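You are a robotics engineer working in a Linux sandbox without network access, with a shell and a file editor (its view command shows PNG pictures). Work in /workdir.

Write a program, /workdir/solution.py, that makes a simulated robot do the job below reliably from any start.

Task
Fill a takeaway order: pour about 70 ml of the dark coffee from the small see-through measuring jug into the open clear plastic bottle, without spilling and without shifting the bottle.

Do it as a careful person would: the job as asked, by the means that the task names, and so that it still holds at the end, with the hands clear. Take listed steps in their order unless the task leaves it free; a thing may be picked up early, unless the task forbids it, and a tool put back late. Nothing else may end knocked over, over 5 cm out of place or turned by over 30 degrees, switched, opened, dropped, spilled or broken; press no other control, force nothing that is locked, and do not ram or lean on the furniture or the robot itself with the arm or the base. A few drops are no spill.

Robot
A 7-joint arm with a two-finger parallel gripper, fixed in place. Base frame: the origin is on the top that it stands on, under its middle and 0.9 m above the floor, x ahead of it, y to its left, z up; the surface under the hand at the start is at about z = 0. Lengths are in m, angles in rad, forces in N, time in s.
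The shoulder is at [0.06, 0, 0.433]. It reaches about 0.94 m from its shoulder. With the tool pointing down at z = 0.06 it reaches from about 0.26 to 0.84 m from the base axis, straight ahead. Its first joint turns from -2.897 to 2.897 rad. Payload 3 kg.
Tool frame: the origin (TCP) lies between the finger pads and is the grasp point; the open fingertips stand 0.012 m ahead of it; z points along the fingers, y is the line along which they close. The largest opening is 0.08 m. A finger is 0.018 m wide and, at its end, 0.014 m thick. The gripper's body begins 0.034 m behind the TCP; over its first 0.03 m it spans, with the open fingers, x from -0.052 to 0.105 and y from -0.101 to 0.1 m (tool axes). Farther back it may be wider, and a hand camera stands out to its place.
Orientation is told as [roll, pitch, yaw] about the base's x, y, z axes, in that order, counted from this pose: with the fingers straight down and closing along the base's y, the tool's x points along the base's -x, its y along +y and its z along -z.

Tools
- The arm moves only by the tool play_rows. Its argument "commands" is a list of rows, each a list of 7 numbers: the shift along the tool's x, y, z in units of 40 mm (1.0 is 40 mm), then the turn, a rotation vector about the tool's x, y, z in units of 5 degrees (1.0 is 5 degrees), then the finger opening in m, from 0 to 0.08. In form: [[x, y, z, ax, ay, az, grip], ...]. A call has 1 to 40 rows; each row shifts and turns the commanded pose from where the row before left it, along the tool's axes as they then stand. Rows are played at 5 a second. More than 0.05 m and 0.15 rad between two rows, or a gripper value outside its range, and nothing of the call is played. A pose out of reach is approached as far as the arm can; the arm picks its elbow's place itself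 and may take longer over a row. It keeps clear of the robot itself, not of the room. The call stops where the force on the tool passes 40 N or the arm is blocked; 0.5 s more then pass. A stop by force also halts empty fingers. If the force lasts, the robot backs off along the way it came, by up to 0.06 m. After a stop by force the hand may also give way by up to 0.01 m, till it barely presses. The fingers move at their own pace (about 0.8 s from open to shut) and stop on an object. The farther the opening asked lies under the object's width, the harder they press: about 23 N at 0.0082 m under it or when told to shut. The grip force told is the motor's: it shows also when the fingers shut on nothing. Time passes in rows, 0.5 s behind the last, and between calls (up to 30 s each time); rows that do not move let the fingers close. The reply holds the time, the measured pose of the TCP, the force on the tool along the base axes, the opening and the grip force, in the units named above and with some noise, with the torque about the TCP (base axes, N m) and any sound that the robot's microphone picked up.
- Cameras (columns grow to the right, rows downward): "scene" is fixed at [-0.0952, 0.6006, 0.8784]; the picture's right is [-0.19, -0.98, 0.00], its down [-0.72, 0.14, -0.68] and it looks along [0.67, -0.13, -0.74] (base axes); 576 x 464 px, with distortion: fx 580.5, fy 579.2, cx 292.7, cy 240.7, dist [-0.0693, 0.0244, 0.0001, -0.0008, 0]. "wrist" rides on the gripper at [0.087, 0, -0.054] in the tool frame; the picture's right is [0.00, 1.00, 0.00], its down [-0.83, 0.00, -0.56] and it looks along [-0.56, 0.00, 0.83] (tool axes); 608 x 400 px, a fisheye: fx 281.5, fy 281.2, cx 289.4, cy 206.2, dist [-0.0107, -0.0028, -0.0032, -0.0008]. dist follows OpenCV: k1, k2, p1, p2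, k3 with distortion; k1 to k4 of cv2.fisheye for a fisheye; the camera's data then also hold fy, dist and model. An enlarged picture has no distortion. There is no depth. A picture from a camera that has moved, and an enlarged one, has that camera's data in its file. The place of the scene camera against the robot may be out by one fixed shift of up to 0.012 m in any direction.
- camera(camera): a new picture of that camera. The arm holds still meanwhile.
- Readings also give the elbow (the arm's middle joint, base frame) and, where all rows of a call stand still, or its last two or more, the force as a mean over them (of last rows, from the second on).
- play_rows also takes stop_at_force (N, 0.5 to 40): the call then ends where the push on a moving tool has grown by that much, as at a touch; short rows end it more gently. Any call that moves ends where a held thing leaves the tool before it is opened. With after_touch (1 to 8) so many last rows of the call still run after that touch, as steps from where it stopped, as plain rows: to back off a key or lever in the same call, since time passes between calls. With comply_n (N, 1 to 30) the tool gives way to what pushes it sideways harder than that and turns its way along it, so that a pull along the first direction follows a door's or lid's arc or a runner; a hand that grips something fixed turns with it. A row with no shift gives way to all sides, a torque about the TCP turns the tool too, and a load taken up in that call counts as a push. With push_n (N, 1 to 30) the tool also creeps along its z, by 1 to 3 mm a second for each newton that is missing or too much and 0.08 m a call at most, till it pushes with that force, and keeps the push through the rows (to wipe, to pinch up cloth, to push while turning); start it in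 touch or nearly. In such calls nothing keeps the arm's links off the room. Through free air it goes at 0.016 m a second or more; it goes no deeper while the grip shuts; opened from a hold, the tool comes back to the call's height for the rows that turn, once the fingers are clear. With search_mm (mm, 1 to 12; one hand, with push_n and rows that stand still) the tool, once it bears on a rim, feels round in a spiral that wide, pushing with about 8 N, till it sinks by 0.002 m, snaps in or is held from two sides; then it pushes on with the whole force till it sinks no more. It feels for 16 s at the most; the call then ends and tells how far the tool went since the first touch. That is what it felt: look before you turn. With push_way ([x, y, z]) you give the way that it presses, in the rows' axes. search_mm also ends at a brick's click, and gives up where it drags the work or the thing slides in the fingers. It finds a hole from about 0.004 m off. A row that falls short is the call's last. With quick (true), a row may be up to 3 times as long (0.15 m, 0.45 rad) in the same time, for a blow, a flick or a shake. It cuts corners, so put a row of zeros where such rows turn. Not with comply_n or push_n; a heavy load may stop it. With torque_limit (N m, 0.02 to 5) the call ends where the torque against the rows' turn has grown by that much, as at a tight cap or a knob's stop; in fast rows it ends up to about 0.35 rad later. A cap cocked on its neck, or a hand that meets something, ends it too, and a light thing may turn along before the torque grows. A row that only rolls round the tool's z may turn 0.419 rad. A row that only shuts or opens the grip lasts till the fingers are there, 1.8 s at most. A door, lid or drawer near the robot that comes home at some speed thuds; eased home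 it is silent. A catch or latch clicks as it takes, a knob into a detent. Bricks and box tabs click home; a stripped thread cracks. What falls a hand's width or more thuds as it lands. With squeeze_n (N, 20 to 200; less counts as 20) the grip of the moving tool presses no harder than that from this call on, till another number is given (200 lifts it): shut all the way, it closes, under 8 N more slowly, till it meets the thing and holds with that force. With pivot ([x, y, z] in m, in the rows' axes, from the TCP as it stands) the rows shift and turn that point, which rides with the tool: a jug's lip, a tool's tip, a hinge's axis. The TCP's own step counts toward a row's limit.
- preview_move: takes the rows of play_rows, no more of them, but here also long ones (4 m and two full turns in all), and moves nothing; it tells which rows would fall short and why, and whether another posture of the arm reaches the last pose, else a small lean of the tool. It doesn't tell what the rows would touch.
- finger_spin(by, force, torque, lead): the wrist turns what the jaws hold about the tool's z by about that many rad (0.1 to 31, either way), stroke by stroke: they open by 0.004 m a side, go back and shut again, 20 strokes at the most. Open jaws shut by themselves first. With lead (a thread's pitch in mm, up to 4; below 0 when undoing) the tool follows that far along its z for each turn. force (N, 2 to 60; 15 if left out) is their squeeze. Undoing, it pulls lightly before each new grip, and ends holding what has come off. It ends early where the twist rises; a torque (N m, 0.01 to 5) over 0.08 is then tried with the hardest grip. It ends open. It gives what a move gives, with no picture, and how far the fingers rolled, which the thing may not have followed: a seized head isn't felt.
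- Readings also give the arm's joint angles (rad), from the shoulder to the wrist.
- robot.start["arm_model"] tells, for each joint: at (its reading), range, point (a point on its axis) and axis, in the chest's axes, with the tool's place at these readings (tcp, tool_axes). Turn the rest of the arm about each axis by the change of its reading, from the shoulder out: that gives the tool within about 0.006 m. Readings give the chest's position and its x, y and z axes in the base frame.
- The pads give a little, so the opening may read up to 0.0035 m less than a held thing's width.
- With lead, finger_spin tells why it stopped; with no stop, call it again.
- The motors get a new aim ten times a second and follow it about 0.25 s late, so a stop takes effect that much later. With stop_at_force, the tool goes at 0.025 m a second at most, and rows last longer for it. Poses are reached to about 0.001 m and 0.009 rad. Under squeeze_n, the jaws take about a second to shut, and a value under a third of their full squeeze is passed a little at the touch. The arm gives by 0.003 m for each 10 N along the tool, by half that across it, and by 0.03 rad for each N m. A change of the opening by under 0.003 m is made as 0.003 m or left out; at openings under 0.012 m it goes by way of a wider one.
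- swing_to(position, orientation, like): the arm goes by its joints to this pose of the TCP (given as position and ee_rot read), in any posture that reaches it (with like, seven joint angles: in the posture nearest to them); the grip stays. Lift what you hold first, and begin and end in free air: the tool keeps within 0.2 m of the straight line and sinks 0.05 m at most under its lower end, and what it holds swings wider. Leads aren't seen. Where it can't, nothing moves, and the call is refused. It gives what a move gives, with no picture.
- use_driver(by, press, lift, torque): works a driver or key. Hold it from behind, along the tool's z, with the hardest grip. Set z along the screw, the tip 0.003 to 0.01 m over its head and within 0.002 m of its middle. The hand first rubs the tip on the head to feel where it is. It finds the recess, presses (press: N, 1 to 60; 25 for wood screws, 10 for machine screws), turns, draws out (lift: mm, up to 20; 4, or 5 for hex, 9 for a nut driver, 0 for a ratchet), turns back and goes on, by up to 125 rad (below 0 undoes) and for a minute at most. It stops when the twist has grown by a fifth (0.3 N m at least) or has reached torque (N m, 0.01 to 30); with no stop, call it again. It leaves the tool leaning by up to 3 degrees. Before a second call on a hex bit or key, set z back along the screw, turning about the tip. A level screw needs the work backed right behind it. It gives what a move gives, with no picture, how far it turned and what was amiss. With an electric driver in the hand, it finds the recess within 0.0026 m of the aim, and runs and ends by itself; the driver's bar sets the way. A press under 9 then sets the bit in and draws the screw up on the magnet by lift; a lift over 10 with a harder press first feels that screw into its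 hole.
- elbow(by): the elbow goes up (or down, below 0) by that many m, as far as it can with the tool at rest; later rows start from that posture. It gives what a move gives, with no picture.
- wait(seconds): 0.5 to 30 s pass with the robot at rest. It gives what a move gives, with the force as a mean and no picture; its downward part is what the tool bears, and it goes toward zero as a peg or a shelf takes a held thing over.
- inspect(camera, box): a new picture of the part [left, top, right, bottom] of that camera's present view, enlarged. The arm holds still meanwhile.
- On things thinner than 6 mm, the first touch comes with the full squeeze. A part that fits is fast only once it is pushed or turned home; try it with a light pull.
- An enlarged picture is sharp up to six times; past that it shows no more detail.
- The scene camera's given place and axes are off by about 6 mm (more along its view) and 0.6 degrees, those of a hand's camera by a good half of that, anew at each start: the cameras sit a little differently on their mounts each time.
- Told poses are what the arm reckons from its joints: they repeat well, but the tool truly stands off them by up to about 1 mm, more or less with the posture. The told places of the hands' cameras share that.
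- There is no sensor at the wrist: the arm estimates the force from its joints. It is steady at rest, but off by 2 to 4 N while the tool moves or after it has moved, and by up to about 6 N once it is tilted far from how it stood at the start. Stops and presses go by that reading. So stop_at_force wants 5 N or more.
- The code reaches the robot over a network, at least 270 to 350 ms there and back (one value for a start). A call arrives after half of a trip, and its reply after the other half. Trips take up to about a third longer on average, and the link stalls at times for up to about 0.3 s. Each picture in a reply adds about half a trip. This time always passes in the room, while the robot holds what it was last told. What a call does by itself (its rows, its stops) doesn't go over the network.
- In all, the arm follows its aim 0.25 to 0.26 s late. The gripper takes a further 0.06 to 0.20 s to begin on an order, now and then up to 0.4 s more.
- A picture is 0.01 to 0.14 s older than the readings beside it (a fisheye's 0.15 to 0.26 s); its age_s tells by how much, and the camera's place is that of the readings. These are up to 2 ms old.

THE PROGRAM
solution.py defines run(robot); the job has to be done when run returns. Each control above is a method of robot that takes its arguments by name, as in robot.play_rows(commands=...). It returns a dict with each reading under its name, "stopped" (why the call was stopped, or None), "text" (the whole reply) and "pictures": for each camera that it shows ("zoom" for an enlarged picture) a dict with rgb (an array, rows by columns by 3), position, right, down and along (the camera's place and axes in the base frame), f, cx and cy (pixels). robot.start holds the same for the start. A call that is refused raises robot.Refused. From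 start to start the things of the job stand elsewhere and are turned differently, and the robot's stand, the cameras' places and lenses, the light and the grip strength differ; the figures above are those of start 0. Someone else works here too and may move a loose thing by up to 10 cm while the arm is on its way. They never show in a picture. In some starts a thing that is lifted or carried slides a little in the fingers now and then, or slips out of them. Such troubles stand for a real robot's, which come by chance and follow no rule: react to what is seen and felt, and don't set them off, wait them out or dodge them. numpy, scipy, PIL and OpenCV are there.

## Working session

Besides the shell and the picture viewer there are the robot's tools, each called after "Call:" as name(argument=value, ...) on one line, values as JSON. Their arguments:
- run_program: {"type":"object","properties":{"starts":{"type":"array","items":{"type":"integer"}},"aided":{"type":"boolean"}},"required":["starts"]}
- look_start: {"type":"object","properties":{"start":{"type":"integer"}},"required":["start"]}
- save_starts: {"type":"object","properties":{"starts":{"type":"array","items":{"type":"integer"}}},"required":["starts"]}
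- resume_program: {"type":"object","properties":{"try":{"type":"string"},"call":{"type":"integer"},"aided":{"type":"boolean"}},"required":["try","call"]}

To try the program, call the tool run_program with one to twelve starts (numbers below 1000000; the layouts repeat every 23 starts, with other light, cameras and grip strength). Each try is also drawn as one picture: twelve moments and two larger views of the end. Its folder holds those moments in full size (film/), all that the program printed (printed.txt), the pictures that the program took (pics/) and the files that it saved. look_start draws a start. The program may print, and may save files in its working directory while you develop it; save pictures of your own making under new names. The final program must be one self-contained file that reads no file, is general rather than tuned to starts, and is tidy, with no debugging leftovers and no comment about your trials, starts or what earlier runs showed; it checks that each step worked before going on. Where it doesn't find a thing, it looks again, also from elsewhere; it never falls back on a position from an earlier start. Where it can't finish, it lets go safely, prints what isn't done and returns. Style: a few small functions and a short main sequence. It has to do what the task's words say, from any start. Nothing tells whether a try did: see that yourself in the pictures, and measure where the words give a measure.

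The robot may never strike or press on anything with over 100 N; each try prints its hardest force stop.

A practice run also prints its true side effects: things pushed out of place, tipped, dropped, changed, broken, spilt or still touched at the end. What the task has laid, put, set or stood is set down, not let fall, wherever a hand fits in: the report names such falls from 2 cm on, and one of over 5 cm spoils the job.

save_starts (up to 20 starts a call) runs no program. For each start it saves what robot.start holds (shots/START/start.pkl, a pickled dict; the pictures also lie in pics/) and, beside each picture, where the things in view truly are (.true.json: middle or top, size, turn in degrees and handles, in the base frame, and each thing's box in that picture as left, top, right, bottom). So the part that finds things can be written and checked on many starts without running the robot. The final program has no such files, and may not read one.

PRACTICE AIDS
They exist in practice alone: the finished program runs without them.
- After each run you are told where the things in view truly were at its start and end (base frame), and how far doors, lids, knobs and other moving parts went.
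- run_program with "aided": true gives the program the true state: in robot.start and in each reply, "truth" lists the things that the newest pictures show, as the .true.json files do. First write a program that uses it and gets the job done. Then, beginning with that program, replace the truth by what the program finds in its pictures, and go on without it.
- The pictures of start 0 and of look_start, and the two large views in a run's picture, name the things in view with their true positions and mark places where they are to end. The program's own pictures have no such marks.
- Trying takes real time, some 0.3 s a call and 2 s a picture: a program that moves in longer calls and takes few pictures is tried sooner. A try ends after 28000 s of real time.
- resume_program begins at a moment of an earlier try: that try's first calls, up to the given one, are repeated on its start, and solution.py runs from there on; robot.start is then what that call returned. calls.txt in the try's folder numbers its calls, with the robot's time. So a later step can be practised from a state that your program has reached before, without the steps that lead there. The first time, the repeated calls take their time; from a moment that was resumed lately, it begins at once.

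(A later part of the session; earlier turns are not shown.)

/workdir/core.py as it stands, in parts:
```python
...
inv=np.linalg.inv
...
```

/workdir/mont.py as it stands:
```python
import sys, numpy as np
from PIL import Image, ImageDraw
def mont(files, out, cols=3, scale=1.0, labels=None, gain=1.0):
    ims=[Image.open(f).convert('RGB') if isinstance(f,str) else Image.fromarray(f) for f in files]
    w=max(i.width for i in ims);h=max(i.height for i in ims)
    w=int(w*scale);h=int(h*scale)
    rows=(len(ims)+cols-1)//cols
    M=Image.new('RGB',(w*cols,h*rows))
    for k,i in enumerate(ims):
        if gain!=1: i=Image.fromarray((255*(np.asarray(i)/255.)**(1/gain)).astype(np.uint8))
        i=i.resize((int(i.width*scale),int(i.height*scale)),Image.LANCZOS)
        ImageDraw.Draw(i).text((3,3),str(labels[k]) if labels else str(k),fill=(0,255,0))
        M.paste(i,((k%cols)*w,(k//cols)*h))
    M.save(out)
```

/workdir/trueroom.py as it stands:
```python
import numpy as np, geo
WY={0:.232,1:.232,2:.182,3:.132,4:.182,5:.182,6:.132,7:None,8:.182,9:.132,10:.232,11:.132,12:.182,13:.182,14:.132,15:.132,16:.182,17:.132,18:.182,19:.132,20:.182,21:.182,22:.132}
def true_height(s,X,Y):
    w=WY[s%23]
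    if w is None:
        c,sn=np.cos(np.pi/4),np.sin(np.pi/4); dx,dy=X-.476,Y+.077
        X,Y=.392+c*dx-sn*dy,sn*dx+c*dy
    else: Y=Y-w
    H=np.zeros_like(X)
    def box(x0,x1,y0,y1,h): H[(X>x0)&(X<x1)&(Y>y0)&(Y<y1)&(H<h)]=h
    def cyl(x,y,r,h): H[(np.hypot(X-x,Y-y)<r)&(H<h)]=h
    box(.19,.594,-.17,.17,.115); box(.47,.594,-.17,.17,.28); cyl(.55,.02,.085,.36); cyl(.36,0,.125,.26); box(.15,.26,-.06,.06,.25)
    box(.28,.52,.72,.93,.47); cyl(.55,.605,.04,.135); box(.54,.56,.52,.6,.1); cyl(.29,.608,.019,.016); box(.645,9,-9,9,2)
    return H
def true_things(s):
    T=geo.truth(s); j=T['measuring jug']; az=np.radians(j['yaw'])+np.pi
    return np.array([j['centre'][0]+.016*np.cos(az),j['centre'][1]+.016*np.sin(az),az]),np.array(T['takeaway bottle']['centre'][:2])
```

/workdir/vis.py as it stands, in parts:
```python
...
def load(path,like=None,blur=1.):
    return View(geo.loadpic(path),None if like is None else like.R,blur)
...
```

View /workdir/viz/a.png

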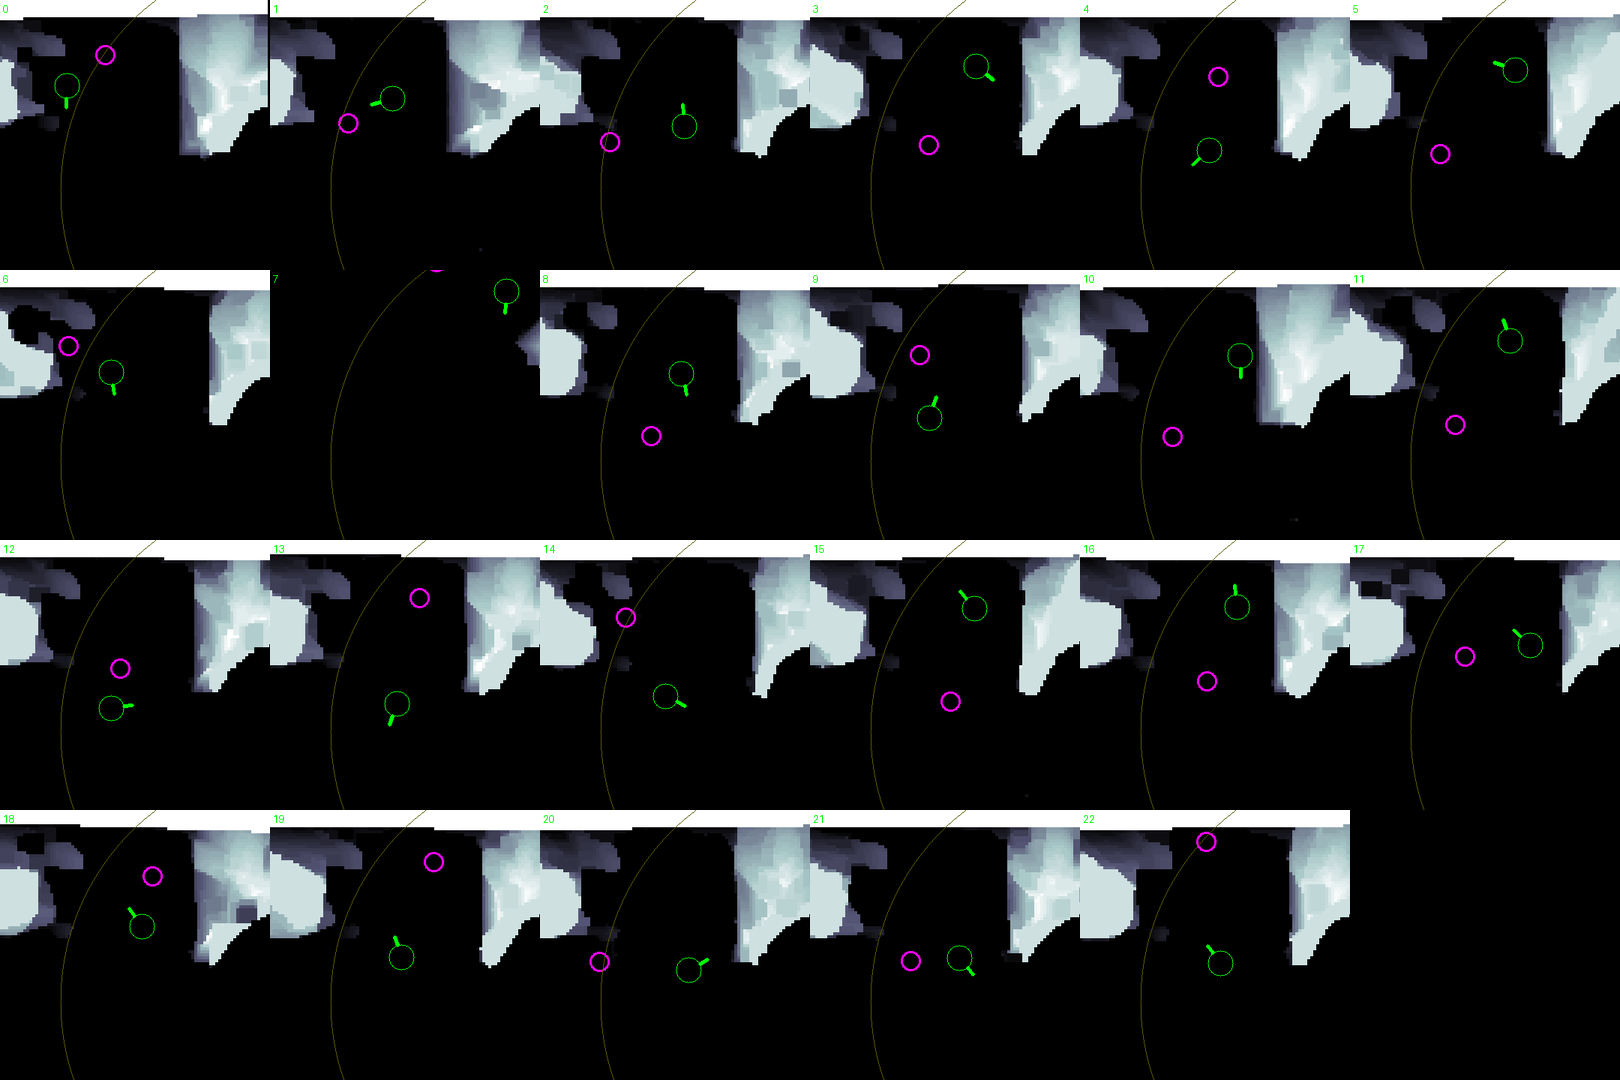

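```bash
cd /workdir && ls runs/011_start13/pics | grep png | tr '\n' ' '; python3 -c "
from mont import *; import glob
f=sorted(glob.glob('runs/011_start13/pics/*wrist.png')); print(len(f))
f=f[2:14]; mont(f,'viz/a.png',3,scale=.85,labels=[x[-13:] for x in f],gain=1.5)"; cat runs/011_start13/calls.txt | cut -c1-110 | head -70
```

```text
000_scene.png 000_wrist.png 008_wrist.png 011_wrist.png 013_wrist.png 016_wrist.png 017_zoom.png 019_wrist.png 020_zoom.png 023_wrist.png 024_zoom.png 026_wrist.png 027_zoom.png 029_wrist.png 031_zoom.png 033_wrist.png 034_zoom.png 037_wrist.png 038_zoom.png 040_wrist.png 041_zoom.png 043_wrist.png 044_zoom.png 047_wrist.png 048_zoom.png 050_wrist.png 052_zoom.png 054_wrist.png 057_wrist.png 062_wrist.png 066_wrist.png 067_zoom.png 068_zoom.png 070_wrist.png 071_zoom.png 072_zoom.png 073_zoom.png 20
1 7.7 s play_rows
2 9.4 s play_rows
3 11.8 s play_rows
4 13.7 s play_rows
5 16.8 s play_rows
6 17.1 s camera
7 21.5 s play_rows
8 21.9 s camera
9 25.7 s play_rows
10 26.1 s camera
11 28.2 s play_rows
12 28.5 s camera
13 29.1 s inspect
14 31.2 s play_rows
15 31.6 s camera
16 32.1 s inspect
17 33.8 s play_rows
18 34.1 s camera
19 34.7 s inspect
20 36.4 s play_rows
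21 36.7 s camera
22 37.3 s inspect
23 38.7 s play_rows
24 39.0 s camera
25 39.6 s inspect
26 41.3 s play_rows
27 41.6 s camera
28 42.2 s inspect
29 44.4 s play_rows
30 44.8 s camera
31 45.3 s inspect
32 46.6 s play_rows
33 46.9 s camera
34 47.5 s inspect
35 48.9 s play_rows
36 49.3 s camera
37 49.9 s inspect
38 51.1 s play_rows
39 51.5 s camera
40 52.1 s inspect
41 54.7 s play_rows
42 55.2 s camera
43 55.8 s inspect
44 58.5 s play_rows
45 58.8 s camera
46 64.5 s play_rows
47 64.9 s camera
48 67.6 s play_rows
49 68.8 s play_rows
50 70.9 s play_rows
51 71.2 s camera
52 74.0 s play_rows
53 76.7 s swing_to
54 77.1 s camera
55 77.6 s inspect
56 78.2 s inspect
57 80.2 s swing_to
58 80.5 s camera
59 81.1 s inspect
60 81.7 s inspect
61 82.2 s inspect
```

View /workdir/viz/a.png

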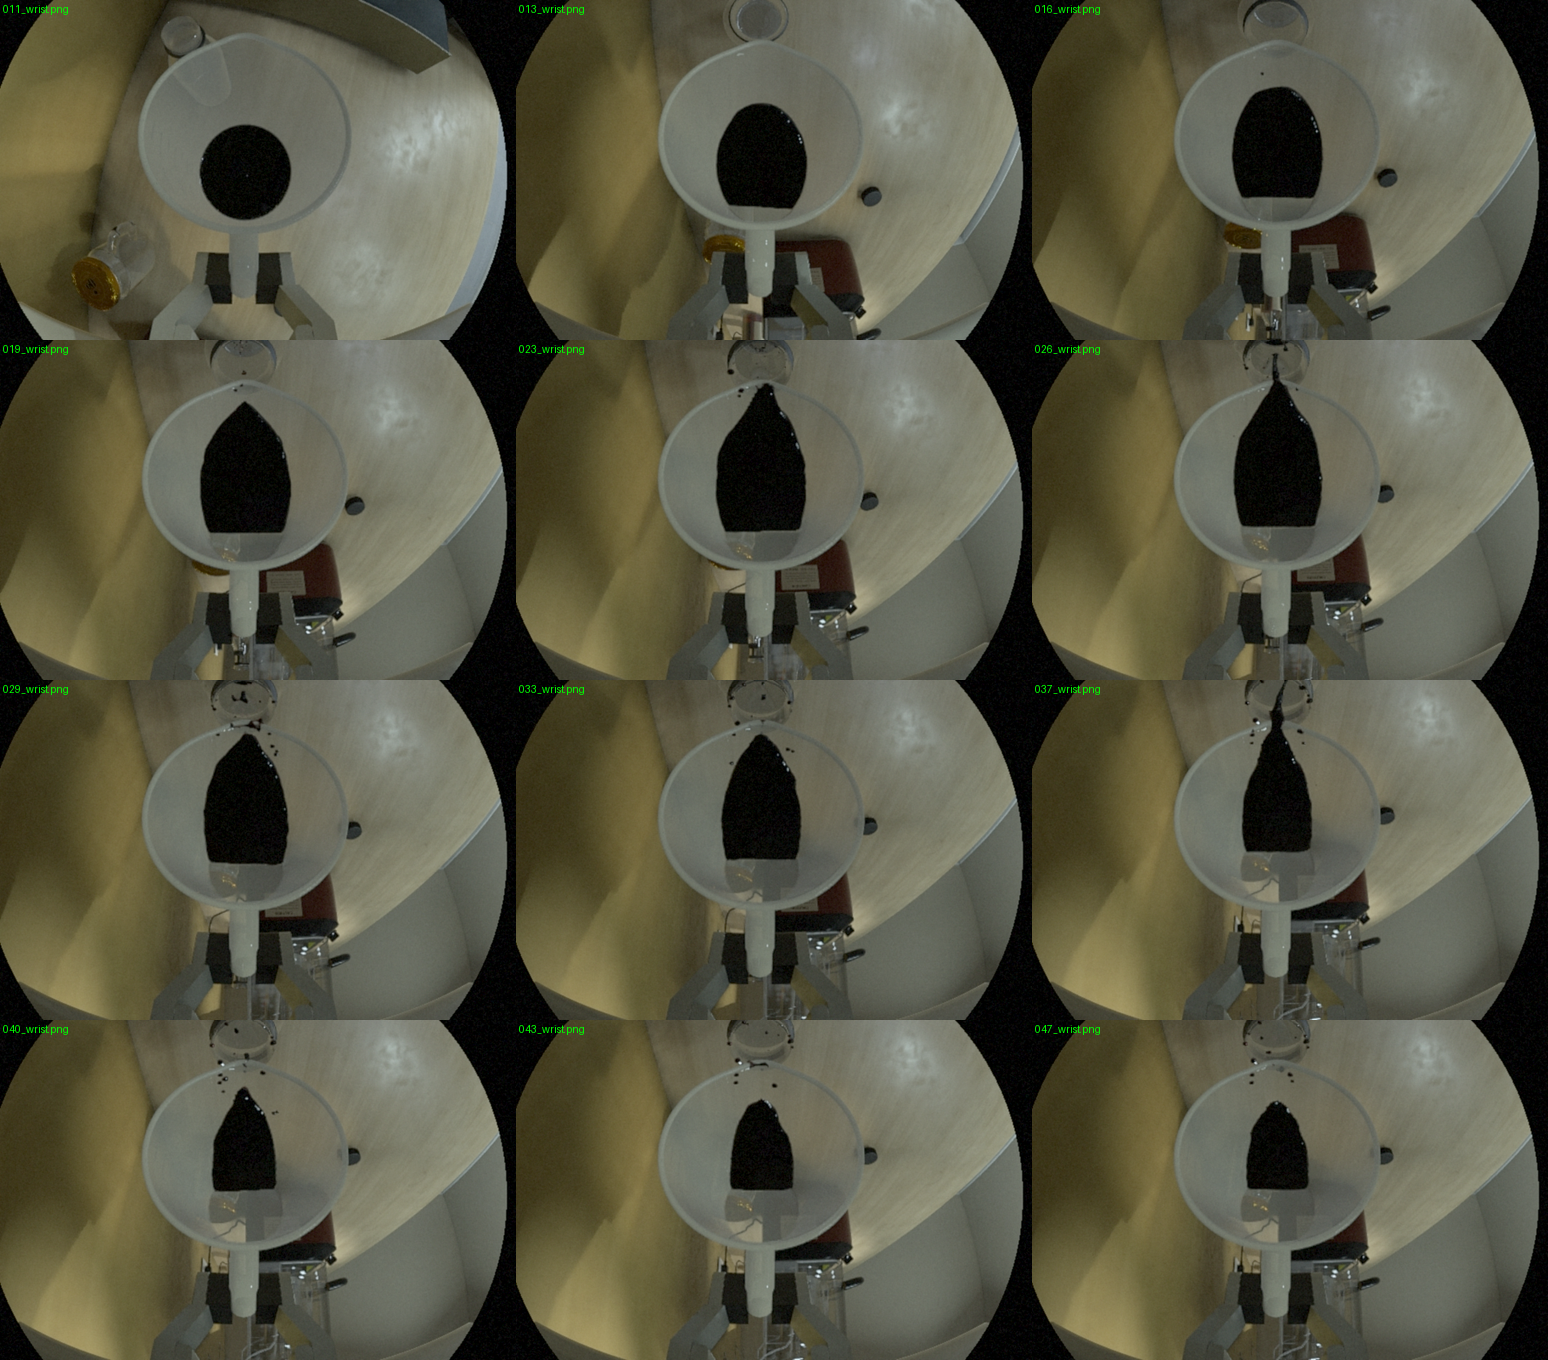

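```bash
mkdir -p /workdir/src && cd /workdir/src && cat > a_base.py <<'E'
"""Pour about 70 ml of coffee from the measuring jug into the bottle, and put the jug back.

Poses are 4 x 4 frames. A key is the short form (x, y, z, yaw, tilt) of a pose, whose yaw
may run past a full turn. The jug's frame stands under its middle, with x towards the spout.
"""
from dataclasses import dataclass, replace
from itertools import product

import cv2
import numpy as np
from numpy.linalg import inv, norm
from scipy import ndimage as ndi
from scipy.optimize import least_squares
from scipy.spatial.transform import Rotation

DEG = np.pi / 180
UP = np.array([0, 0, 1.])
SHOULDER = np.array([.06, 0, 0])


class Trouble(Exception):
    """A step did not work out."""


# ---------------------------------------------------------------- frames

def turn(vector):
    vector = np.asarray(vector, float)
    return Rotation.from_rotvec(vector.reshape(-1, 3)).as_matrix().reshape(*vector.shape, 3)


def rotvec(R):
    return Rotation.from_matrix(R.reshape(-1, 3, 3)).as_rotvec().reshape(R.shape[:-1])


def frame(place=(0, 0, 0), R=np.eye(3)):
    T = np.zeros(np.broadcast_shapes(np.shape(place)[:-1], R.shape[:-2]) + (4, 4))
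    T[..., :3, :3], T[..., :3, 3], T[..., 3, 3] = R, place, 1
    return T


def pose(key):
    key = np.asarray(key, float)
    return frame(key[..., :3], turn(key[..., 3:4] * UP) @ turn(key[..., 4:] * [0, 1, 0]))


def keys(*parts):
    return np.stack(np.broadcast_arrays(*parts), -1).astype(float)


def between(stops, counts):
    """Keys on straight lines through the stops, with so many steps from each to the next."""
    stops = np.broadcast_arrays(*stops)
    return np.concatenate([np.linspace(a, b, n + 1)[1:] for a, b, n in zip(stops, stops[1:], counts)])


def apply(T, points):
    return points @ T[..., :3, :3].swapaxes(-1, -2) + T[..., None, :3, 3]


def wrap(angle):
    return (angle + np.pi) % (2 * np.pi) - np.pi


def outward(angle):
    return keys(np.cos(angle), np.sin(angle), 0)


def bearing(place):
    return np.arctan2(place[1], place[0] - SHOULDER[0])


DOWN = np.diag([1., -1, -1, 1])      # turns a key's frame into that of a tool pointing down
LEVEL = np.diag([-1., 1, -1])        # the tool's axes when ee_rot reads zero

# ---------------------------------------------------------------- shapes of the things

AROUND = np.arange(-180, 180, 3) * DEG
JUG_HEIGHT, BOTTLE_HEIGHT = .1212, .168


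def circle(radius, z):
    return np.reshape(radius, (-1, 1)) * outward(AROUND) + z * UP


def jug_wall(angle, z):
    """Points of the jug's inner wall, which bulges into the spout."""
    spout = .0045 * np.exp(-(angle / .236) ** 2) * np.clip((z - .095) / .026, 0, 1) ** 2
    radius = .0318 + .08 * z + spout
    return keys(radius * np.cos(angle), radius * np.sin(angle), z)


RIM = jug_wall(AROUND, JUG_HEIGHT) + circle(.0013, 0)
LIP = RIM[RIM[:, 0].argmax()]
HANDLE = between([(-.047, 0, .113), (-.058, 0, .113), (-.065, 0, .110), (-.0685, 0, .103),
                  (-.0695, 0, .075), (-.068, 0, .06), (-.0645, 0, .04)], [5, 3, 3, 12, 7, 9])
NECK = circle(.0183, .152)           # the ring below the bottle's mouth
E
cat > d_plan.py <<'E'


# ---------------------------------------------------------------- planning

# Spheres (x, y, z, radius) that cover the hand, in the tool's frame, and the jug, in its own.
HAND = np.array([[0, y, -.064, .034] for y in (-.072, -.025, .025, .072)] + [
    [0, 0, -.01, .025], [-.028, 0, -.085, .026], [.087, 0, -.056, .026], [.06, 0, -.1, .02],
    [0, 0, -.13, .06], [0, 0, -.2, .055], [0, 0, -.26, .05]])
JUG = np.array([[0, 0, .03, .04], [0, 0, .09, .046]])

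# Tool keys on the handle, in the jug's frame. With the slanting grips the hand's camera
# sees both lip and bottle, as pouring needs; the steep ones fit into tighter places.
SLANTING = np.array([(-.066, 0, .105, 0, -lean * DEG) for lean in (45, 55, 65)] + [
    (-.069, 0, .087, side * DEG, -lean * DEG) for side in (-45, -25, 25, 45) for lean in (50, 65)])
STEEP = np.array([(-.066, 0, .105, 0, -lean * DEG) for lean in (0, 10, 20, 32)])
LIFT = .13
LEAST_MARGIN, AMPLE_MARGIN = .008, .04


class Chain:
    """The arm's kinematics, for many postures at once."""

    def __init__(self, start):
        model, chest = start["arm_model"], np.array(start["chest position"])
        self.rest, self.range = np.array(model["at"]), np.array(model["range"]).T
        self.points, self.axes = model["point"] + chest, np.array(model["axis"])
        self.tool = frame(model["tcp"] + chest, Rotation.from_matrix(np.transpose(model["tool_axes"])).as_matrix())

    def place(self, joints):
        T, points, axes = np.tile(np.eye(4), (len(joints), 1, 1)), [], []
        for angle, point, axis in zip((joints - self.rest).T, self.points, self.axes):
            points.append(T[:, :3, :3] @ point + T[:, :3, 3])
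            axes.append(T[:, :3, :3] @ axis)
            R = turn(np.outer(angle, axis))
            T = T @ frame(point - R @ point, R)
        return T @ self.tool, np.stack(points, 1), np.stack(axes, 1)

    def follow(self, joints, goal, rounds=2):
        """The posture nearby that puts the tool at the goal."""
        for _ in range(rounds):
            T, points, axes = self.place(joints)
            miss = np.hstack([(goal - T)[:, :3, 3], rotvec((goal @ inv(T))[:, :3, :3])])
            J = np.dstack([np.cross(axes, T[:, None, :3, 3] - points), axes])
            step = J @ np.linalg.solve(J.swapaxes(1, 2) @ J + 1e-4 * np.eye(6), miss[..., None])
            joints = np.clip(joints + step[..., 0], *self.range)
        return joints


def perch(angle):
    """Tool key from which the hand looks outward over the counter."""
    return np.r_[SHOULDER + .47 * outward(angle) + .5 * UP, angle + np.pi, 0]


def posture(angle, swivel=0):
    return keys(angle - swivel, -.28, swivel, 2.19, 0, 1.23, 0)


def way_in(jug, grip):
    """Tool keys high over the handle, just before it, and on it."""
    on = jug + grip
    on[..., :3] = (pose(jug) @ pose(grip))[..., :3, 3]
    before = on.copy()
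    before[..., :3] += .04 * pose(on)[..., :3, 2]
    return before + [0, 0, LIFT, 0, 0], before, on


def raised(jug):
    """Key of the lip of a jug that is lifted straight up."""
    return jug + keys(LIP[0] * np.cos(jug[..., 3]), LIP[0] * np.sin(jug[..., 3]), LIP[2] + LIFT, 0, 0)


def pouring(bottle, yaw, tilt):
    """Key of the lip on its way to the bottle's mouth: the more tilt, the nearer and lower."""
    stage = np.array([0, 45, 60, 90]) * DEG
    short = np.interp(tilt, stage, [.04, .012, .003, .003])
    over = np.interp(tilt, stage, [.08, .027, .011, .011])
    return keys(bottle[0] - short * np.cos(yaw), bottle[1] - short * np.sin(yaw), BOTTLE_HEIGHT + over, yaw, tilt)


def holding(lips, hold):
    """Tool poses for keys of the lip; hold is the tool's pose in the jug's frame."""
    return pose(lips) @ frame(-LIP) @ hold


def rehearse(chain, scene, joints, path, hold=None, slack=0):
    """End postures of many paths, and the least margin each keeps from things and joint limits."""
    joints, margin = joints.copy(), np.full(len(joints), AMPLE_MARGIN)
    for goal in path:
        i = np.flatnonzero(margin > LEAST_MARGIN)
        if not len(i):
            break
        q = chain.follow(joints[i], goal[i])
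        T, points, axes = chain.place(q)
        forearm = points[:, 5:6] - np.array([[0], [.1], [.2], [.35]]) * axes[:, 4:5]
        bend = np.c_[q - chain.range[0], chain.range[1] - q, q[:, 3] - .5, .7 - abs(q - joints[i])]
        gaps = [scene.gap(apply(T, HAND[:, :3])) - HAND[:, 3], scene.gap(forearm) - [.085, .1, .08, .08],
                .12 * bend, .06 - 20 * abs(T - goal[i])[:, :3, 3]]
        if hold is not None:
            gaps.append(scene.gap(apply(T @ inv(hold[i]), JUG[:, :3]), slack) - JUG[:, 3])
        joints[i], margin[i] = q, np.minimum(margin[i], np.hstack(gaps).min(1))
    return joints, margin


@dataclass
class Plan:
    start: np.ndarray        # the perch that it begins and ends at
    joints: np.ndarray       # the posture there
    grip: np.ndarray
    yaw: float               # the jug's yaw when it is picked up, wound as the wrist is to turn
    end_yaw: float           # and when it pours or is set down
    place: np.ndarray        # where it is set down; None to pour
    score: float = 0


def either_way(angle, goal):
    """The two ways of turning from an angle to a goal, as unwound angles."""
    short = wrap(goal - angle)
    return angle + short, angle + short - np.copysign(2 * np.pi, short)


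def plan(chain, scene, place=None):
    """The best plans to pour or, given a place, to stand the jug there."""
    angle = bearing(scene.jug)
    start = perch(angle)
    picks = [(swivel, grip, yaw - grip[3]) for swivel in (-.9, 0, .9)
             for grip in (SLANTING if place is None else [*STEEP, *SLANTING])
             for yaw in either_way(start[3], scene.jug[3] + grip[3])]
    swivel, grip, yaw = map(np.array, zip(*picks))
    first = chain.follow(posture(angle, swivel), pose(start) @ DOWN, 8)
    jug = keys(*scene.jug[:3], yaw, 0)
    joints, margin = rehearse(chain, scene, first, pose(between([start, *way_in(jug, grip)], [20, 4, 2])) @ DOWN)

    aims = np.arange(0, 360, 20) * DEG if place is None else [place[3]]
    ends = [(i, end) for i in np.flatnonzero(margin > LEAST_MARGIN) for aim in aims for end in either_way(yaw[i], aim)]
    if not ends:
        return []
    i, end = map(np.array, zip(*ends))
    hold, lifted = pose(grip[i]) @ DOWN, raised(jug[i])
    if place is None:
        above = pouring(scene.bottle, end, 0)
        finish = holding(pouring(scene.bottle, end, np.linspace(0, 84, 13)[:, None] * DEG), hold), hold, 1
    else:
        stood = keys(*place[:3], end, 0)
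        above = raised(stood)
        finish = pose(between([*way_in(stood, grip[i])[::-1], start], [2, 4, 20])) @ DOWN,
    stops = [lifted - [0, 0, LIFT, 0, 0], lifted, above] + [above - [0, 0, LIFT, 0, 0]] * (place is not None)
    joints, carried = rehearse(chain, scene, joints[i], holding(between(stops, [3, 20, 3]), hold), hold, .015)
    margin = np.min([margin[i], carried, rehearse(chain, scene, joints, *finish)[1]], 0)
    score = margin - .025 * abs(grip[i, 3]) - .001 * (abs(end - yaw[i]) + abs(yaw[i] - start[3]) + abs(swivel[i]))
    score -= .008 * abs(grip[i, 4] + 55 * DEG)
    return [Plan(start, first[i[k]], grip[i[k]], yaw[i[k]], end[k], place, margin[k])
            for k in np.argsort(-score) if margin[k] > LEAST_MARGIN]
E
cd .. && cat > tp.py <<'E'
import pickle,time,sys
exec(open('src/a_base.py').read()); exec(open('src/d_plan.py').read())
from trueroom import true_things
CELL=.01
@dataclass
class Scene:
    jug: np.ndarray
    bottle: np.ndarray
    corner: np.ndarray
    distance: np.ndarray
    def gap(s,P,slack=None):
        room=ndi.map_coordinates(s.distance,np.moveaxis((P-s.corner)/CELL,-1,0),order=1,mode='nearest')-.005
        r=norm(P[...,:2]-s.bottle[:2],axis=-1); z=P[...,2]
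        d=lambda R,h:np.hypot(np.maximum(r-R,0),np.maximum(z-h,0))
        b=np.minimum(d(.03,.125),d(.02,.168))
        return np.minimum(room,b+slack) if slack is not None else np.minimum(np.minimum(room,b),z+.01)
R=pickle.load(open('R.pkl','rb'))
def scene_of(s):
    xy,H=R[s]; occ=np.arange(90)*CELL<H[...,None]; J,B=true_things(s%23)
    return Scene(np.r_[J[:2],0,J[2],0],np.r_[B,0],np.r_[xy[0,0],0],ndi.distance_transform_edt(~occ)*CELL),Chain(pickle.load(open(f'shots/{s%23}/start.pkl','rb')))
def show(P):
    best={}
    for p in P: k=(round(p.grip[3]/DEG),round(-p.grip[4]/DEG)); best[k]=max(best.get(k,0),p.score)
    return ' '.join('%d/%d:%d'%(*k,v*1000) for k,v in best.items())
if __name__=='__main__':
    for s in sorted(R):
        sc,ch=scene_of(s); t=time.time(); P=plan(ch,sc); print(s%23,len(P),round(time.time()-t,1),show(P))
E
python3 tp.py
```

```text
0 2 0.1 25/65:18 25/50:16
1 0 0.0 
2 0 0.1 
3 0 0.0 
4 7 0.2 0/55:26 0/45:25
5 0 0.0 
6 0 0.2 
7 0 0.0 
8 7 0.1 0/65:20 0/55:13 -25/50:20
9 0 0.0 
10 0 0.0 
11 0 0.0 
12 16 0.1 -45/50:40 -45/65:40
13 4 0.2 0/65:30 0/55:17
14 1 0.2 -45/65:13
15 0 0.0 
16 0 0.0 
17 12 0.1 0/45:40 25/50:23
18 0 0.0 
19 0 0.1 
20 0 0.0 
21 57 0.2 0/65:37 0/55:35 -25/50:40 -25/65:40 0/45:23 -45/65:40 -45/50:39
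22 0 0.1 
```

```bash
cd /workdir && cat > tp2.py <<'E'
from tp import *
import tp,collections
def rehearse(chain, scene, joints, path, hold=None, slack=0):
    joints, margin = joints.copy(), np.full(len(joints), AMPLE_MARGIN); why=collections.Counter()
    for k,goal in enumerate(path):
        i = np.flatnonzero(margin > LEAST_MARGIN)
        if not len(i): break
        q = chain.follow(joints[i], goal[i])
        T, points, axes = chain.place(q)
        forearm = points[:, 5:6] - np.array([[0], [.1], [.2], [.35]]) * axes[:, 4:5]
        bend = np.c_[q - chain.range[0], chain.range[1] - q, q[:, 3] - .5, .7 - abs(q - joints[i])]
        gaps = [scene.gap(apply(T, HAND[:, :3])) - HAND[:, 3], scene.gap(forearm) - [.085, .1, .08, .08],
                .12 * bend, .06 - 20 * abs(T - goal[i])[:, :3, 3]]
        names=['h%d'%n for n in range(len(HAND))]+['f%d'%n for n in range(4)]+['lo%d'%n for n in range(1,8)]+['hi%d'%n for n in range(1,8)]+['elb']+['dq%d'%n for n in range(1,8)]+['e']*3+['j0','j1']
        if hold is not None:
            gaps.append(scene.gap(apply(T @ inv(hold[i]), JUG[:, :3]), slack) - JUG[:, 3])
        g=np.hstack(gaps)
        for r in g[g.min(1)<=LEAST_MARGIN]: why[names[r.argmin()]+'@%d'%(k//4*4)]+=1
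        joints[i], margin[i] = q, np.minimum(margin[i], g.min(1))
    print('   ',len(joints),'->',(margin>LEAST_MARGIN).sum(),' '.join('%s:%d'%a for a in why.most_common(9)))
    return joints, margin
tp.rehearse=rehearse
for s in map(int,sys.argv[1:]):
    sc,ch=scene_of(46+s); print(s); P=plan(ch,sc); print(show(P))
E
python3 tp2.py 2 5 7 10 13 18
```

```text
2
    66 -> 1 f0@8:33 h10@16:9 f1@16:5 f3@16:5 e@16:4 f3@20:3 f0@16:2 f1@20:2 f2@20:1
    36 -> 2 e@4:13 f1@4:12 f3@4:3 f3@8:2 f1@0:1 f1@8:1 f3@12:1 f3@20:1
    36 -> 0 e@0:33 f3@0:1 hi7@8:1 e@8:1

5
    66 -> 0 f0@4:14 f0@8:14 h10@12:9 f3@16:9 hi7@4:5 f3@12:5 e@12:4 h10@8:3 f3@20:2

7
    66 -> 0 f0@12:16 f0@8:13 h9@12:6 h3@24:6 e@12:5 f0@16:5 h3@20:5 h3@16:3 e@16:2

10
    66 -> 0 h0@0:33 h6@4:21 h6@0:12

13
    66 -> 24 hi7@8:19 e@12:6 elb@20:4 e@16:3 e@8:2 hi7@12:2 elb@16:2 hi7@4:1 dq5@12:1
    864 -> 60 e@4:272 e@8:118 f1@4:56 f1@8:54 f0@4:44 f0@8:43 e@12:36 f1@12:25 h3@8:22
    864 -> 4 e@0:755 f1@0:41 f1@4:19 f0@0:8 f1@8:8 f2@0:5 h10@8:5 f3@0:4 h10@12:4
0/65:30 0/55:17
18
    66 -> 0 f0@8:28 f3@16:14 h10@16:7 e@12:5 f3@12:3 hi7@4:2 f0@4:2 e@16:2 hi7@8:1
```

```bash
cd /workdir && cat > tp3.py <<'E'
from tp import *
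np.set_printoptions(precision=3,suppress=True)
sc,ch=scene_of(56); a=bearing(sc.jug); st=perch(a); print(st,sc.jug,sc.corner)
q=ch.follow(posture(a,np.array([-.9,0,.9])),pose(st)@DOWN,8); print(q)
T,P,A=ch.place(q); print(T[1],P[1],A[1]); print(apply(T,HAND[:,:3])[1]); print(sc.gap(apply(T,HAND[:,:3]))[1]); print(R[56][1][R[56][1]<1].max())
E
python3 tp3.py
```

```text
[0.344 0.374 0.5   4.062 0.   ] [0.415 0.467 0.    0.052 0.   ] [-0.32 -0.02  0.  ]
[[ 1.745 -0.384 -0.727  2.187 -0.265  1.258  0.217]
 [ 0.921 -0.277 -0.     2.194 -0.     1.225 -0.   ]
 [ 0.096 -0.383  0.727  2.187  0.264  1.258 -0.218]]
[[-0.605 -0.796  0.     0.344]
 [-0.796  0.605  0.     0.374]
 [-0.     0.    -1.     0.5  ]
 [ 0.     0.     0.     1.   ]] [[ 0.06   0.     0.433]
 [ 0.06   0.     0.433]
 [ 0.008 -0.069  0.737]
 [ 0.056 -0.006  0.76 ]
 [ 0.291  0.304  0.707]
 [ 0.291  0.304  0.707]
 [ 0.345  0.374  0.6  ]] [[ 0.     0.     1.   ]
 [-0.796  0.605  0.   ]
 [-0.166 -0.218  0.962]
 [-0.796  0.605  0.   ]
 [ 0.569  0.749 -0.339]
 [-0.796  0.605 -0.   ]
 [-0.    -0.    -1.   ]]
[[0.402 0.331 0.564]
 [0.364 0.359 0.564]
 [0.325 0.389 0.564]
 [0.287 0.418 0.564]
 [0.344 0.374 0.51 ]
 [0.361 0.396 0.585]
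 [0.292 0.305 0.556]
 [0.308 0.326 0.6  ]
 [0.344 0.374 0.63 ]
 [0.344 0.374 0.7  ]
 [0.344 0.374 0.76 ]]
[0.08  0.075 0.096 0.118 0.046 0.111 0.063 0.106 0.143 0.21  0.269]
0.5
```

```bash
cd /workdir && cat > tp4.py <<'E'
from tp import *
import tp
from trueroom import true_height
def true_scene(s):
    sc,ch=scene_of(s); xy,H=R[s]; H=true_height(s,xy[...,0],xy[...,1])
    return replace(sc,distance=ndi.distance_transform_edt(~(np.arange(90)*CELL<H[...,None]))*CELL),ch
if __name__=='__main__':
  tp.SLANTING=np.r_[tp.STEEP,tp.SLANTING]
  for s in sorted(R):
    sc,ch=true_scene(s); P=plan(ch,sc); print(s%23,len(P),show(P))
    sc,ch=scene_of(s); P=plan(ch,sc); print('      est',len(P),show(P))
E
python3 tp4.py
```

```text
0 12 25/65:40 45/50:36 45/65:31 25/50:16
      est 2 25/65:18 25/50:16
1 0 
      est 0 
2 2 0/45:17
      est 0 
3 5 0/0:10
      est 0 
4 60 0/45:40 0/20:40 25/50:40 25/65:40 0/55:28 45/65:40 0/32:18 45/50:31 0/10:14
      est 8 0/55:26 0/45:25 0/32:13
5 7 0/20:40 0/10:29 0/0:16 45/50:23
      est 4 0/10:16 0/20:9
6 8 45/50:23 45/65:23 25/65:9
      est 0 
7 0 
      est 0 
8 44 0/32:35 0/45:33 0/55:27 0/65:20 0/20:21 0/10:25 25/50:21 -25/50:20 0/0:17 25/65:11
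      est 7 0/65:20 0/55:13 -25/50:20
9 0 
      est 1 0/0:10
10 0 
      est 0 
11 7 0/10:18 0/0:17
      est 7 0/10:18 0/0:17
12 36 -45/50:40 -45/65:40 0/32:13 0/20:12
      est 16 -45/50:40 -45/65:40
13 37 0/65:40 25/50:40 25/65:40 0/55:17 -25/50:26 45/65:36 45/50:22
      est 4 0/65:30 0/55:17
14 2 -45/65:16
      est 1 -45/65:13
15 23 0/10:28 0/0:17
      est 4 0/0:16 0/10:12
16 4 0/0:17
      est 0 
17 65 0/45:40 0/32:40 0/20:39 0/10:32 25/50:23 0/0:17 0/55:9 45/50:11
      est 31 0/45:40 0/32:40 0/20:37 25/50:23 0/10:11
18 0 
      est 0 
19 0 
      est 0 
20 0 
      est 0 
21 107 -25/50:40 -25/65:40 0/20:31 0/10:31 0/32:24 -45/50:40 -45/65:40 0/45:18 0/55:14 0/65:11 0/0:17
      est 57 0/65:37 0/55:35 -25/50:40 -25/65:40 0/45:23 -45/65:40 -45/50:39
22 0 
      est 0 
```

```bash
cd /workdir && sed -i 's/^for s in map(int,sys.argv\[1:\]):/from tp4 import true_scene\ntp.SLANTING=np.r_[tp.STEEP,tp.SLANTING]\nfor s in map(int,sys.argv[1:]):/; s/sc,ch=scene_of(46+s)/sc,ch=true_scene(46+s)/; s/joints, margin = joints.copy(), np.full(len(joints), AMPLE_MARGIN); why/joints, margin = joints.copy(), np.where(scene.ok if hold is not None and slack==1 else 1, AMPLE_MARGIN,0)*np.ones(len(joints)); why/; s/^    return joints, margin/    scene.ok=margin>LEAST_MARGIN\n    return joints, margin/' tp2.py && python3 tp2.py 1 7 9 10 18 19 22
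```

```text
1
    90 -> 9 e@12:23 hi7@8:21 hi7@4:16 h1@20:6 lo7@8:3 elb@12:3 elb@16:3 e@16:3 e@8:2
    324 -> 57 e@4:58 lo7@12:42 lo7@16:27 hi7@12:26 hi7@16:18 e@8:15 j0@12:15 elb@4:14 elb@8:12
    324 -> 0 e@4:25 e@8:25 hi7@0:3 elb@8:3 hi7@4:1

7
    90 -> 7 e@16:18 h3@24:12 hi7@12:8 h3@20:8 e@12:7 hi7@8:6 f0@24:5 hi5@16:4 lo5@16:4
    252 -> 37 lo7@4:42 e@8:36 e@12:35 lo7@8:21 j0@12:20 e@4:16 lo7@12:8 j0@16:7 elb@8:6
    252 -> 0 e@4:26 e@8:11

9
    90 -> 18 e@12:13 lo7@12:13 h3@20:12 e@8:8 h8@20:6 dq5@12:3 e@16:3 h5@20:3 h3@24:3
    648 -> 66 e@4:111 e@8:92 hi7@4:66 j0@12:54 hi7@8:35 e@12:31 e@0:17 hi5@4:17 lo7@20:16
    648 -> 0 e@8:19 hi7@0:12 e@4:11 hi7@4:8 e@0:2 lo7@4:2 hi7@8:2 f3@8:2 h10@8:2

10
    90 -> 0 h3@20:18 hi7@8:17 h3@16:12 h3@24:12 e@12:9 dq5@12:5 hi5@16:4 e@16:4 hi7@12:3

18
    90 -> 6 e@8:15 e@12:10 lo7@8:9 h10@16:9 elb@16:9 lo7@12:7 e@16:6 hi7@8:4 dq7@8:3
    216 -> 45 hi7@8:32 h3@16:24 h3@12:19 j0@12:18 hi7@12:18 j0@8:12 h3@20:12 h0@8:9 h0@12:6
    216 -> 0 h10@8:33 f1@8:7 f1@4:4 f0@4:1

19
    90 -> 27 e@8:17 e@12:11 lo7@12:10 e@16:9 dq7@8:3 lo7@8:3 h10@20:3 hi1@8:2 elb@20:2
    972 -> 64 e@4:187 h10@8:105 e@8:64 hi7@8:50 h3@16:44 hi5@8:37 h8@8:37 h10@4:33 hi7@12:27
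    972 -> 0 h10@8:33 h10@4:20 f1@8:5 f1@4:3 h10@12:2 e@0:1

22
    90 -> 27 e@16:15 e@8:12 lo7@12:10 e@12:7 hi1@8:6 hi7@4:3 hi7@8:3 lo7@8:3 elb@20:2
    972 -> 64 e@4:230 h10@8:87 e@8:80 h10@4:63 hi7@8:43 h10@12:39 e@12:39 hi7@12:34 h9@4:27
    972 -> 0 h10@4:42 h3@4:9 h10@8:9 hi7@0:3 e@0:1
```

```bash
cd /workdir && cat > tp5.py <<'E'
from tp4 import *
import tp
SL=np.array([(-.066, 0, .105, 0, -lean * DEG) for lean in (0,10,20,32,45, 55, 65)] + [(-.069, 0, .087, side * DEG, -lean * DEG) for side in (-55,-30, 30, 55) for lean in (35,50, 65)])
def plan2(chain,scene,n1=3000,n2=8000,wide=True):
    rng=np.random.default_rng(0); angle=bearing(scene.jug)
    grip=SL[rng.integers(len(SL),size=n1)]; jug=np.tile(scene.jug,(n1,1))
    high,before,on=way_in(jug,grip); high[:,2]=before[:,2]+rng.uniform(.08,.2,n1)
    q=posture(angle,rng.uniform(-1.4,1.4,n1)); q[:,6]=rng.uniform(-3.6,2,n1); q[:,1]=.3; q[:,3]=1.6
    if wide: q[:,4]=rng.uniform(-2.8,2.8,n1)
    G=pose(high)@DOWN
    for _ in range(25): q=q+np.clip(chain.follow(q,G,1)-q,-.3,.3)
    q0=q
    q,margin=rehearse(chain,scene,q,pose(between([high,before,on],[5,2]))@DOWN)
    ok=np.flatnonzero(margin>LEAST_MARGIN); out=[Plan(0,0,grip[k],0,0,0,margin[k]) for k in ok]
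    if not len(ok): return out,[]
    i=rng.choice(ok,n2); end=scene.jug[3]+rng.uniform(-4,4,n2); hold=pose(grip[i])@DOWN
    low=raised(jug[i])-[0,0,LIFT,0,0]; lifted=low+keys(0,0,rng.uniform(.03,.2,n2),0,0)
    t0=rng.uniform(0,45*DEG,n2); above=pouring(scene.bottle,end,t0)
    via=(lifted+above)/2+rng.uniform(-1,1,(n2,5))*[.1,.1,.06,.6,0]; via[:,2]+=.04; via[:,4]=rng.uniform(0,45*DEG,n2)
    q,c=rehearse(chain,scene,q[i],holding(between([low,lifted,via,above],[4,12,12]),hold),hold,.015)
    k=np.flatnonzero(c>LEAST_MARGIN)
    c2=rehearse(chain,scene,q[k],holding(pouring(scene.bottle,end[k],np.linspace(t0[k],82*DEG,12)),hold[k]),hold[k],1)[1]
    m=np.min([margin[i][k],c[k],c2],0)
    return out,[Plan(0,q0[i[k[a]]],grip[i[k[a]]],0,0,0,m[a]) for a in np.argsort(-m) if m[a]>LEAST_MARGIN]
if __name__=='__main__':
  for s in sorted(R):
    sc,ch=true_scene(s); t=time.time(); G,P=plan2(ch,sc); print(s%23,round(time.time()-t,1),'G',len(G),show(G)); print('   P',len(P),show(P))
    sc,ch=scene_of(s); G,P=plan2(ch,sc); print('   est G',len(G),round(1000*max([g.score for g in G]+[0])),'P',len(P),show(P))
E
python3 tp5.py
```

```text
0 1.7 G 537 55/35:40 55/50:40 30/35:40 30/65:40 55/65:40 30/50:40
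   P 351 55/35:40 30/65:40 55/65:40 30/50:40 55/50:39 30/35:35
   est G 295 33 P 120 55/50:23 30/50:22 30/35:22 55/35:21 30/65:13 55/65:12
1 2.5 G 376 0/0:37 0/10:24 0/20:11
   P 278 0/10:24 0/0:18 0/20:11
   est G 185 37 P 218 0/10:24 0/0:18 0/20:11
2 2.1 G 827 55/35:40 0/0:40 30/35:40 -30/35:40 -55/35:14 0/10:40 0/45:38 0/32:40 0/20:40 30/50:9
   P 310 30/35:40 -30/35:40 55/35:40 0/32:37 0/20:37 0/45:34 0/10:32 0/0:18 -55/35:14 30/50:9
   est G 359 40 P 210 55/35:40 30/35:40 0/45:30 0/20:29 0/32:26 0/0:18 0/10:16
3 2.4 G 22 0/0:10
   P 1163 0/0:10
   est G 0 0 P 0 
4 2.6 G 1740 55/35:40 0/55:28 0/0:40 0/10:40 0/32:40 30/65:40 55/50:40 -30/35:40 -55/35:40 30/35:40 0/20:40 0/45:40 30/50:40 55/65:40
   P 1121 30/50:40 30/35:40 0/45:40 0/32:40 30/65:40 -55/35:40 0/20:40 55/35:40 55/65:40 55/50:40 -30/35:37 0/10:35 0/55:28 0/0:18
   est G 1512 40 P 213 0/45:30 0/20:28 55/65:28 55/35:27 30/35:27 0/55:27 30/50:26 0/32:24 -30/35:22 55/50:22 0/10:19 0/0:18 -55/35:15
5 2.5 G 813 55/35:40 0/0:40 55/50:40 55/65:23 30/35:40 0/10:40 0/20:40
   P 794 55/35:40 30/35:40 0/20:40 55/50:39 0/10:35 55/65:19 0/0:18
   est G 279 40 P 653 0/10:34 0/20:34 55/35:33 55/50:31 30/35:23 55/65:18 0/0:18
6 1.9 G 1745 55/35:40 -30/65:40 0/55:40 0/10:40 0/0:40 0/32:40 -30/35:40 55/50:20 -55/35:40 30/35:40 -55/50:40 0/20:40 -30/50:40 30/65:40 0/65:40 0/45:40 30/50:40
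   P 23 30/65:27 55/50:20 -55/50:9
   est G 1339 40 P 0 
7 2.2 G 568 -55/65:12 0/0:38 -55/35:11 -55/50:10 0/10:33 0/32:17 30/35:14 0/20:20
   P 400 0/0:18 0/10:15 -55/65:12 -55/35:11 -55/50:10
   est G 243 22 P 403 0/0:18 -55/65:15 -55/50:13 0/10:8
8 2.5 G 1276 0/10:40 0/0:40 0/32:40 -30/35:40 0/55:27 -55/35:29 -30/50:10 30/65:9 30/35:40 55/35:40 0/65:20 0/45:33 0/20:40 30/50:30
   P 1799 0/20:40 -30/35:40 55/35:40 0/32:40 30/35:40 0/10:35 0/45:33 30/50:30 -55/35:29 0/55:27 0/65:20 0/0:18 -30/50:10 30/65:9
   est G 359 40 P 1273 -30/35:39 0/32:32 0/20:32 -55/35:29 0/10:28 0/65:20 0/55:20 0/0:18 30/35:15 -30/50:10
9 2.0 G 719 55/35:9 0/0:40 -30/50:8 -30/35:12 -55/35:31 0/10:40 0/20:40 -55/65:15 -55/50:37 0/32:24
   P 334 0/20:38 0/10:35 -55/50:31 -55/35:31 0/32:24 0/0:18 -55/65:15 -30/35:12 55/35:9 -30/50:8
   est G 466 40 P 330 0/20:36 0/10:35 -55/35:31 0/32:24 0/0:18 -30/35:12 55/35:9 -30/50:8
10 2.3 G 243 -55/50:21 -55/35:17
   P 1289 -55/50:21 -55/35:17
   est G 92 18 P 570 -55/50:15 -55/35:8
11 2.7 G 200 0/0:40 0/10:18
   P 1145 0/10:18 0/0:18
   est G 124 40 P 1346 0/10:18 0/0:18
12 2.0 G 555 -55/65:40 0/55:21 0/32:19 -30/65:11 -30/35:40 0/20:12 -55/35:40 -55/50:40 0/45:23 -30/50:16
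   P 1395 -55/65:40 -55/50:40 -55/35:40 -30/35:40 0/45:23 0/55:21 0/32:19 -30/50:16 0/20:12 -30/65:9
   est G 354 40 P 901 -55/35:40 -55/65:40 -55/50:40 -30/35:37 0/32:19 -30/50:13 0/20:12 -30/65:9
13 2.6 G 1921 55/35:40 0/0:40 0/10:40 0/32:40 30/65:40 55/50:40 -30/35:40 0/55:40 30/35:40 -55/35:40 0/20:40 0/45:40 -30/50:40 30/50:40 55/65:40 0/65:40
   P 607 30/50:40 30/65:40 0/65:40 -30/50:40 30/35:40 0/55:40 55/65:40 55/50:40 0/45:38 0/32:33 -30/35:28 -55/35:24 0/20:21 55/35:21 0/10:11 0/0:8
   est G 1821 40 P 103 0/65:32 0/55:31 0/45:20 30/65:20 -30/50:19 55/35:13 30/35:12 55/50:11 55/65:9 30/50:8
14 2.1 G 1201 -30/65:40 -55/65:40 0/10:40 0/0:40 30/35:40 -30/35:40 55/50:38 55/35:40 0/55:16 -55/35:40 -30/50:40 30/50:12 -55/50:40 0/65:23 0/20:40 0/32:40 0/45:32
   P 142 -55/50:40 -55/65:40 -30/65:40 -55/35:38 30/35:30 -30/50:27 55/35:14
   est G 845 40 P 134 -55/65:32 -55/50:31 -30/65:28 -55/35:22 -30/50:14
15 3.1 G 344 55/35:17 0/0:40 0/10:28
   P 1940 0/10:28 0/0:18 55/35:17
   est G 124 40 P 663 0/10:28 0/0:18
16 2.7 G 42 0/0:23
   P 1869 0/0:18
   est G 14 19 P 558 0/0:18
17 2.8 G 1173 55/35:35 0/0:40 0/32:40 30/35:40 -30/35:35 -55/35:28 30/50:23 0/10:40 0/45:40 0/20:40 0/55:9
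   P 1698 0/32:40 30/35:40 0/20:40 0/45:40 -30/35:35 0/10:35 55/35:35 -55/35:28 30/50:23 0/0:18 0/55:9
   est G 747 40 P 1469 0/20:40 0/32:40 0/45:40 30/35:40 -30/35:35 55/35:35 0/10:35 30/50:23 -55/35:18 0/0:18
18 2.4 G 338 55/35:40 0/0:19 0/10:11
   P 169 55/35:37 0/0:18 0/10:11
   est G 188 40 P 23 55/35:19 0/10:11 0/0:11
19 2.4 G 1161 55/35:40 0/55:40 0/0:40 -30/50:40 30/35:40 -30/35:40 -55/35:40 0/10:40 0/20:40 -30/65:17 0/45:40 -55/50:40 0/32:40
   P 201 30/35:40 -30/50:40 -55/50:40 55/35:27 -55/35:25 0/55:23 -30/35:21 -30/65:17 0/45:16 0/32:12 0/20:11
   est G 917 40 P 43 -30/50:21 30/35:20 55/35:19 -55/35:19 -30/65:17 -55/50:15 0/45:12 -30/35:12 0/55:8
20 1.7 G 146 0/0:40 0/10:40 0/32:22 0/20:40
   P 2 0/0:13
   est G 15 29 P 2 0/0:10
21 2.6 G 1198 -30/65:40 0/55:14 0/10:36 0/0:40 0/32:24 -55/65:40 -30/35:40 -55/50:40 -55/35:40 0/20:31 -30/50:40 30/35:18 55/35:30 0/65:11 0/45:18
   P 1531 -30/65:40 -30/50:40 -55/35:40 -55/50:40 -55/65:40 -30/35:40 0/10:35 0/20:31 55/35:30 0/32:24 0/45:18 0/0:18 30/35:18 0/55:14 0/65:11
   est G 851 40 P 1089 -30/65:40 -30/35:40 -55/35:40 -55/65:40 -30/50:40 -55/50:40 0/65:37 0/55:35 0/45:32 0/10:28 0/20:26 0/32:21 0/0:18
22 2.2 G 1242 55/35:40 0/0:40 -30/50:40 30/35:40 -30/35:40 -30/65:27 -55/35:40 0/10:40 -55/65:40 0/45:40 -55/50:40 0/32:40 0/20:40
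   P 1 -55/65:10
   est G 966 40 P 0 
```

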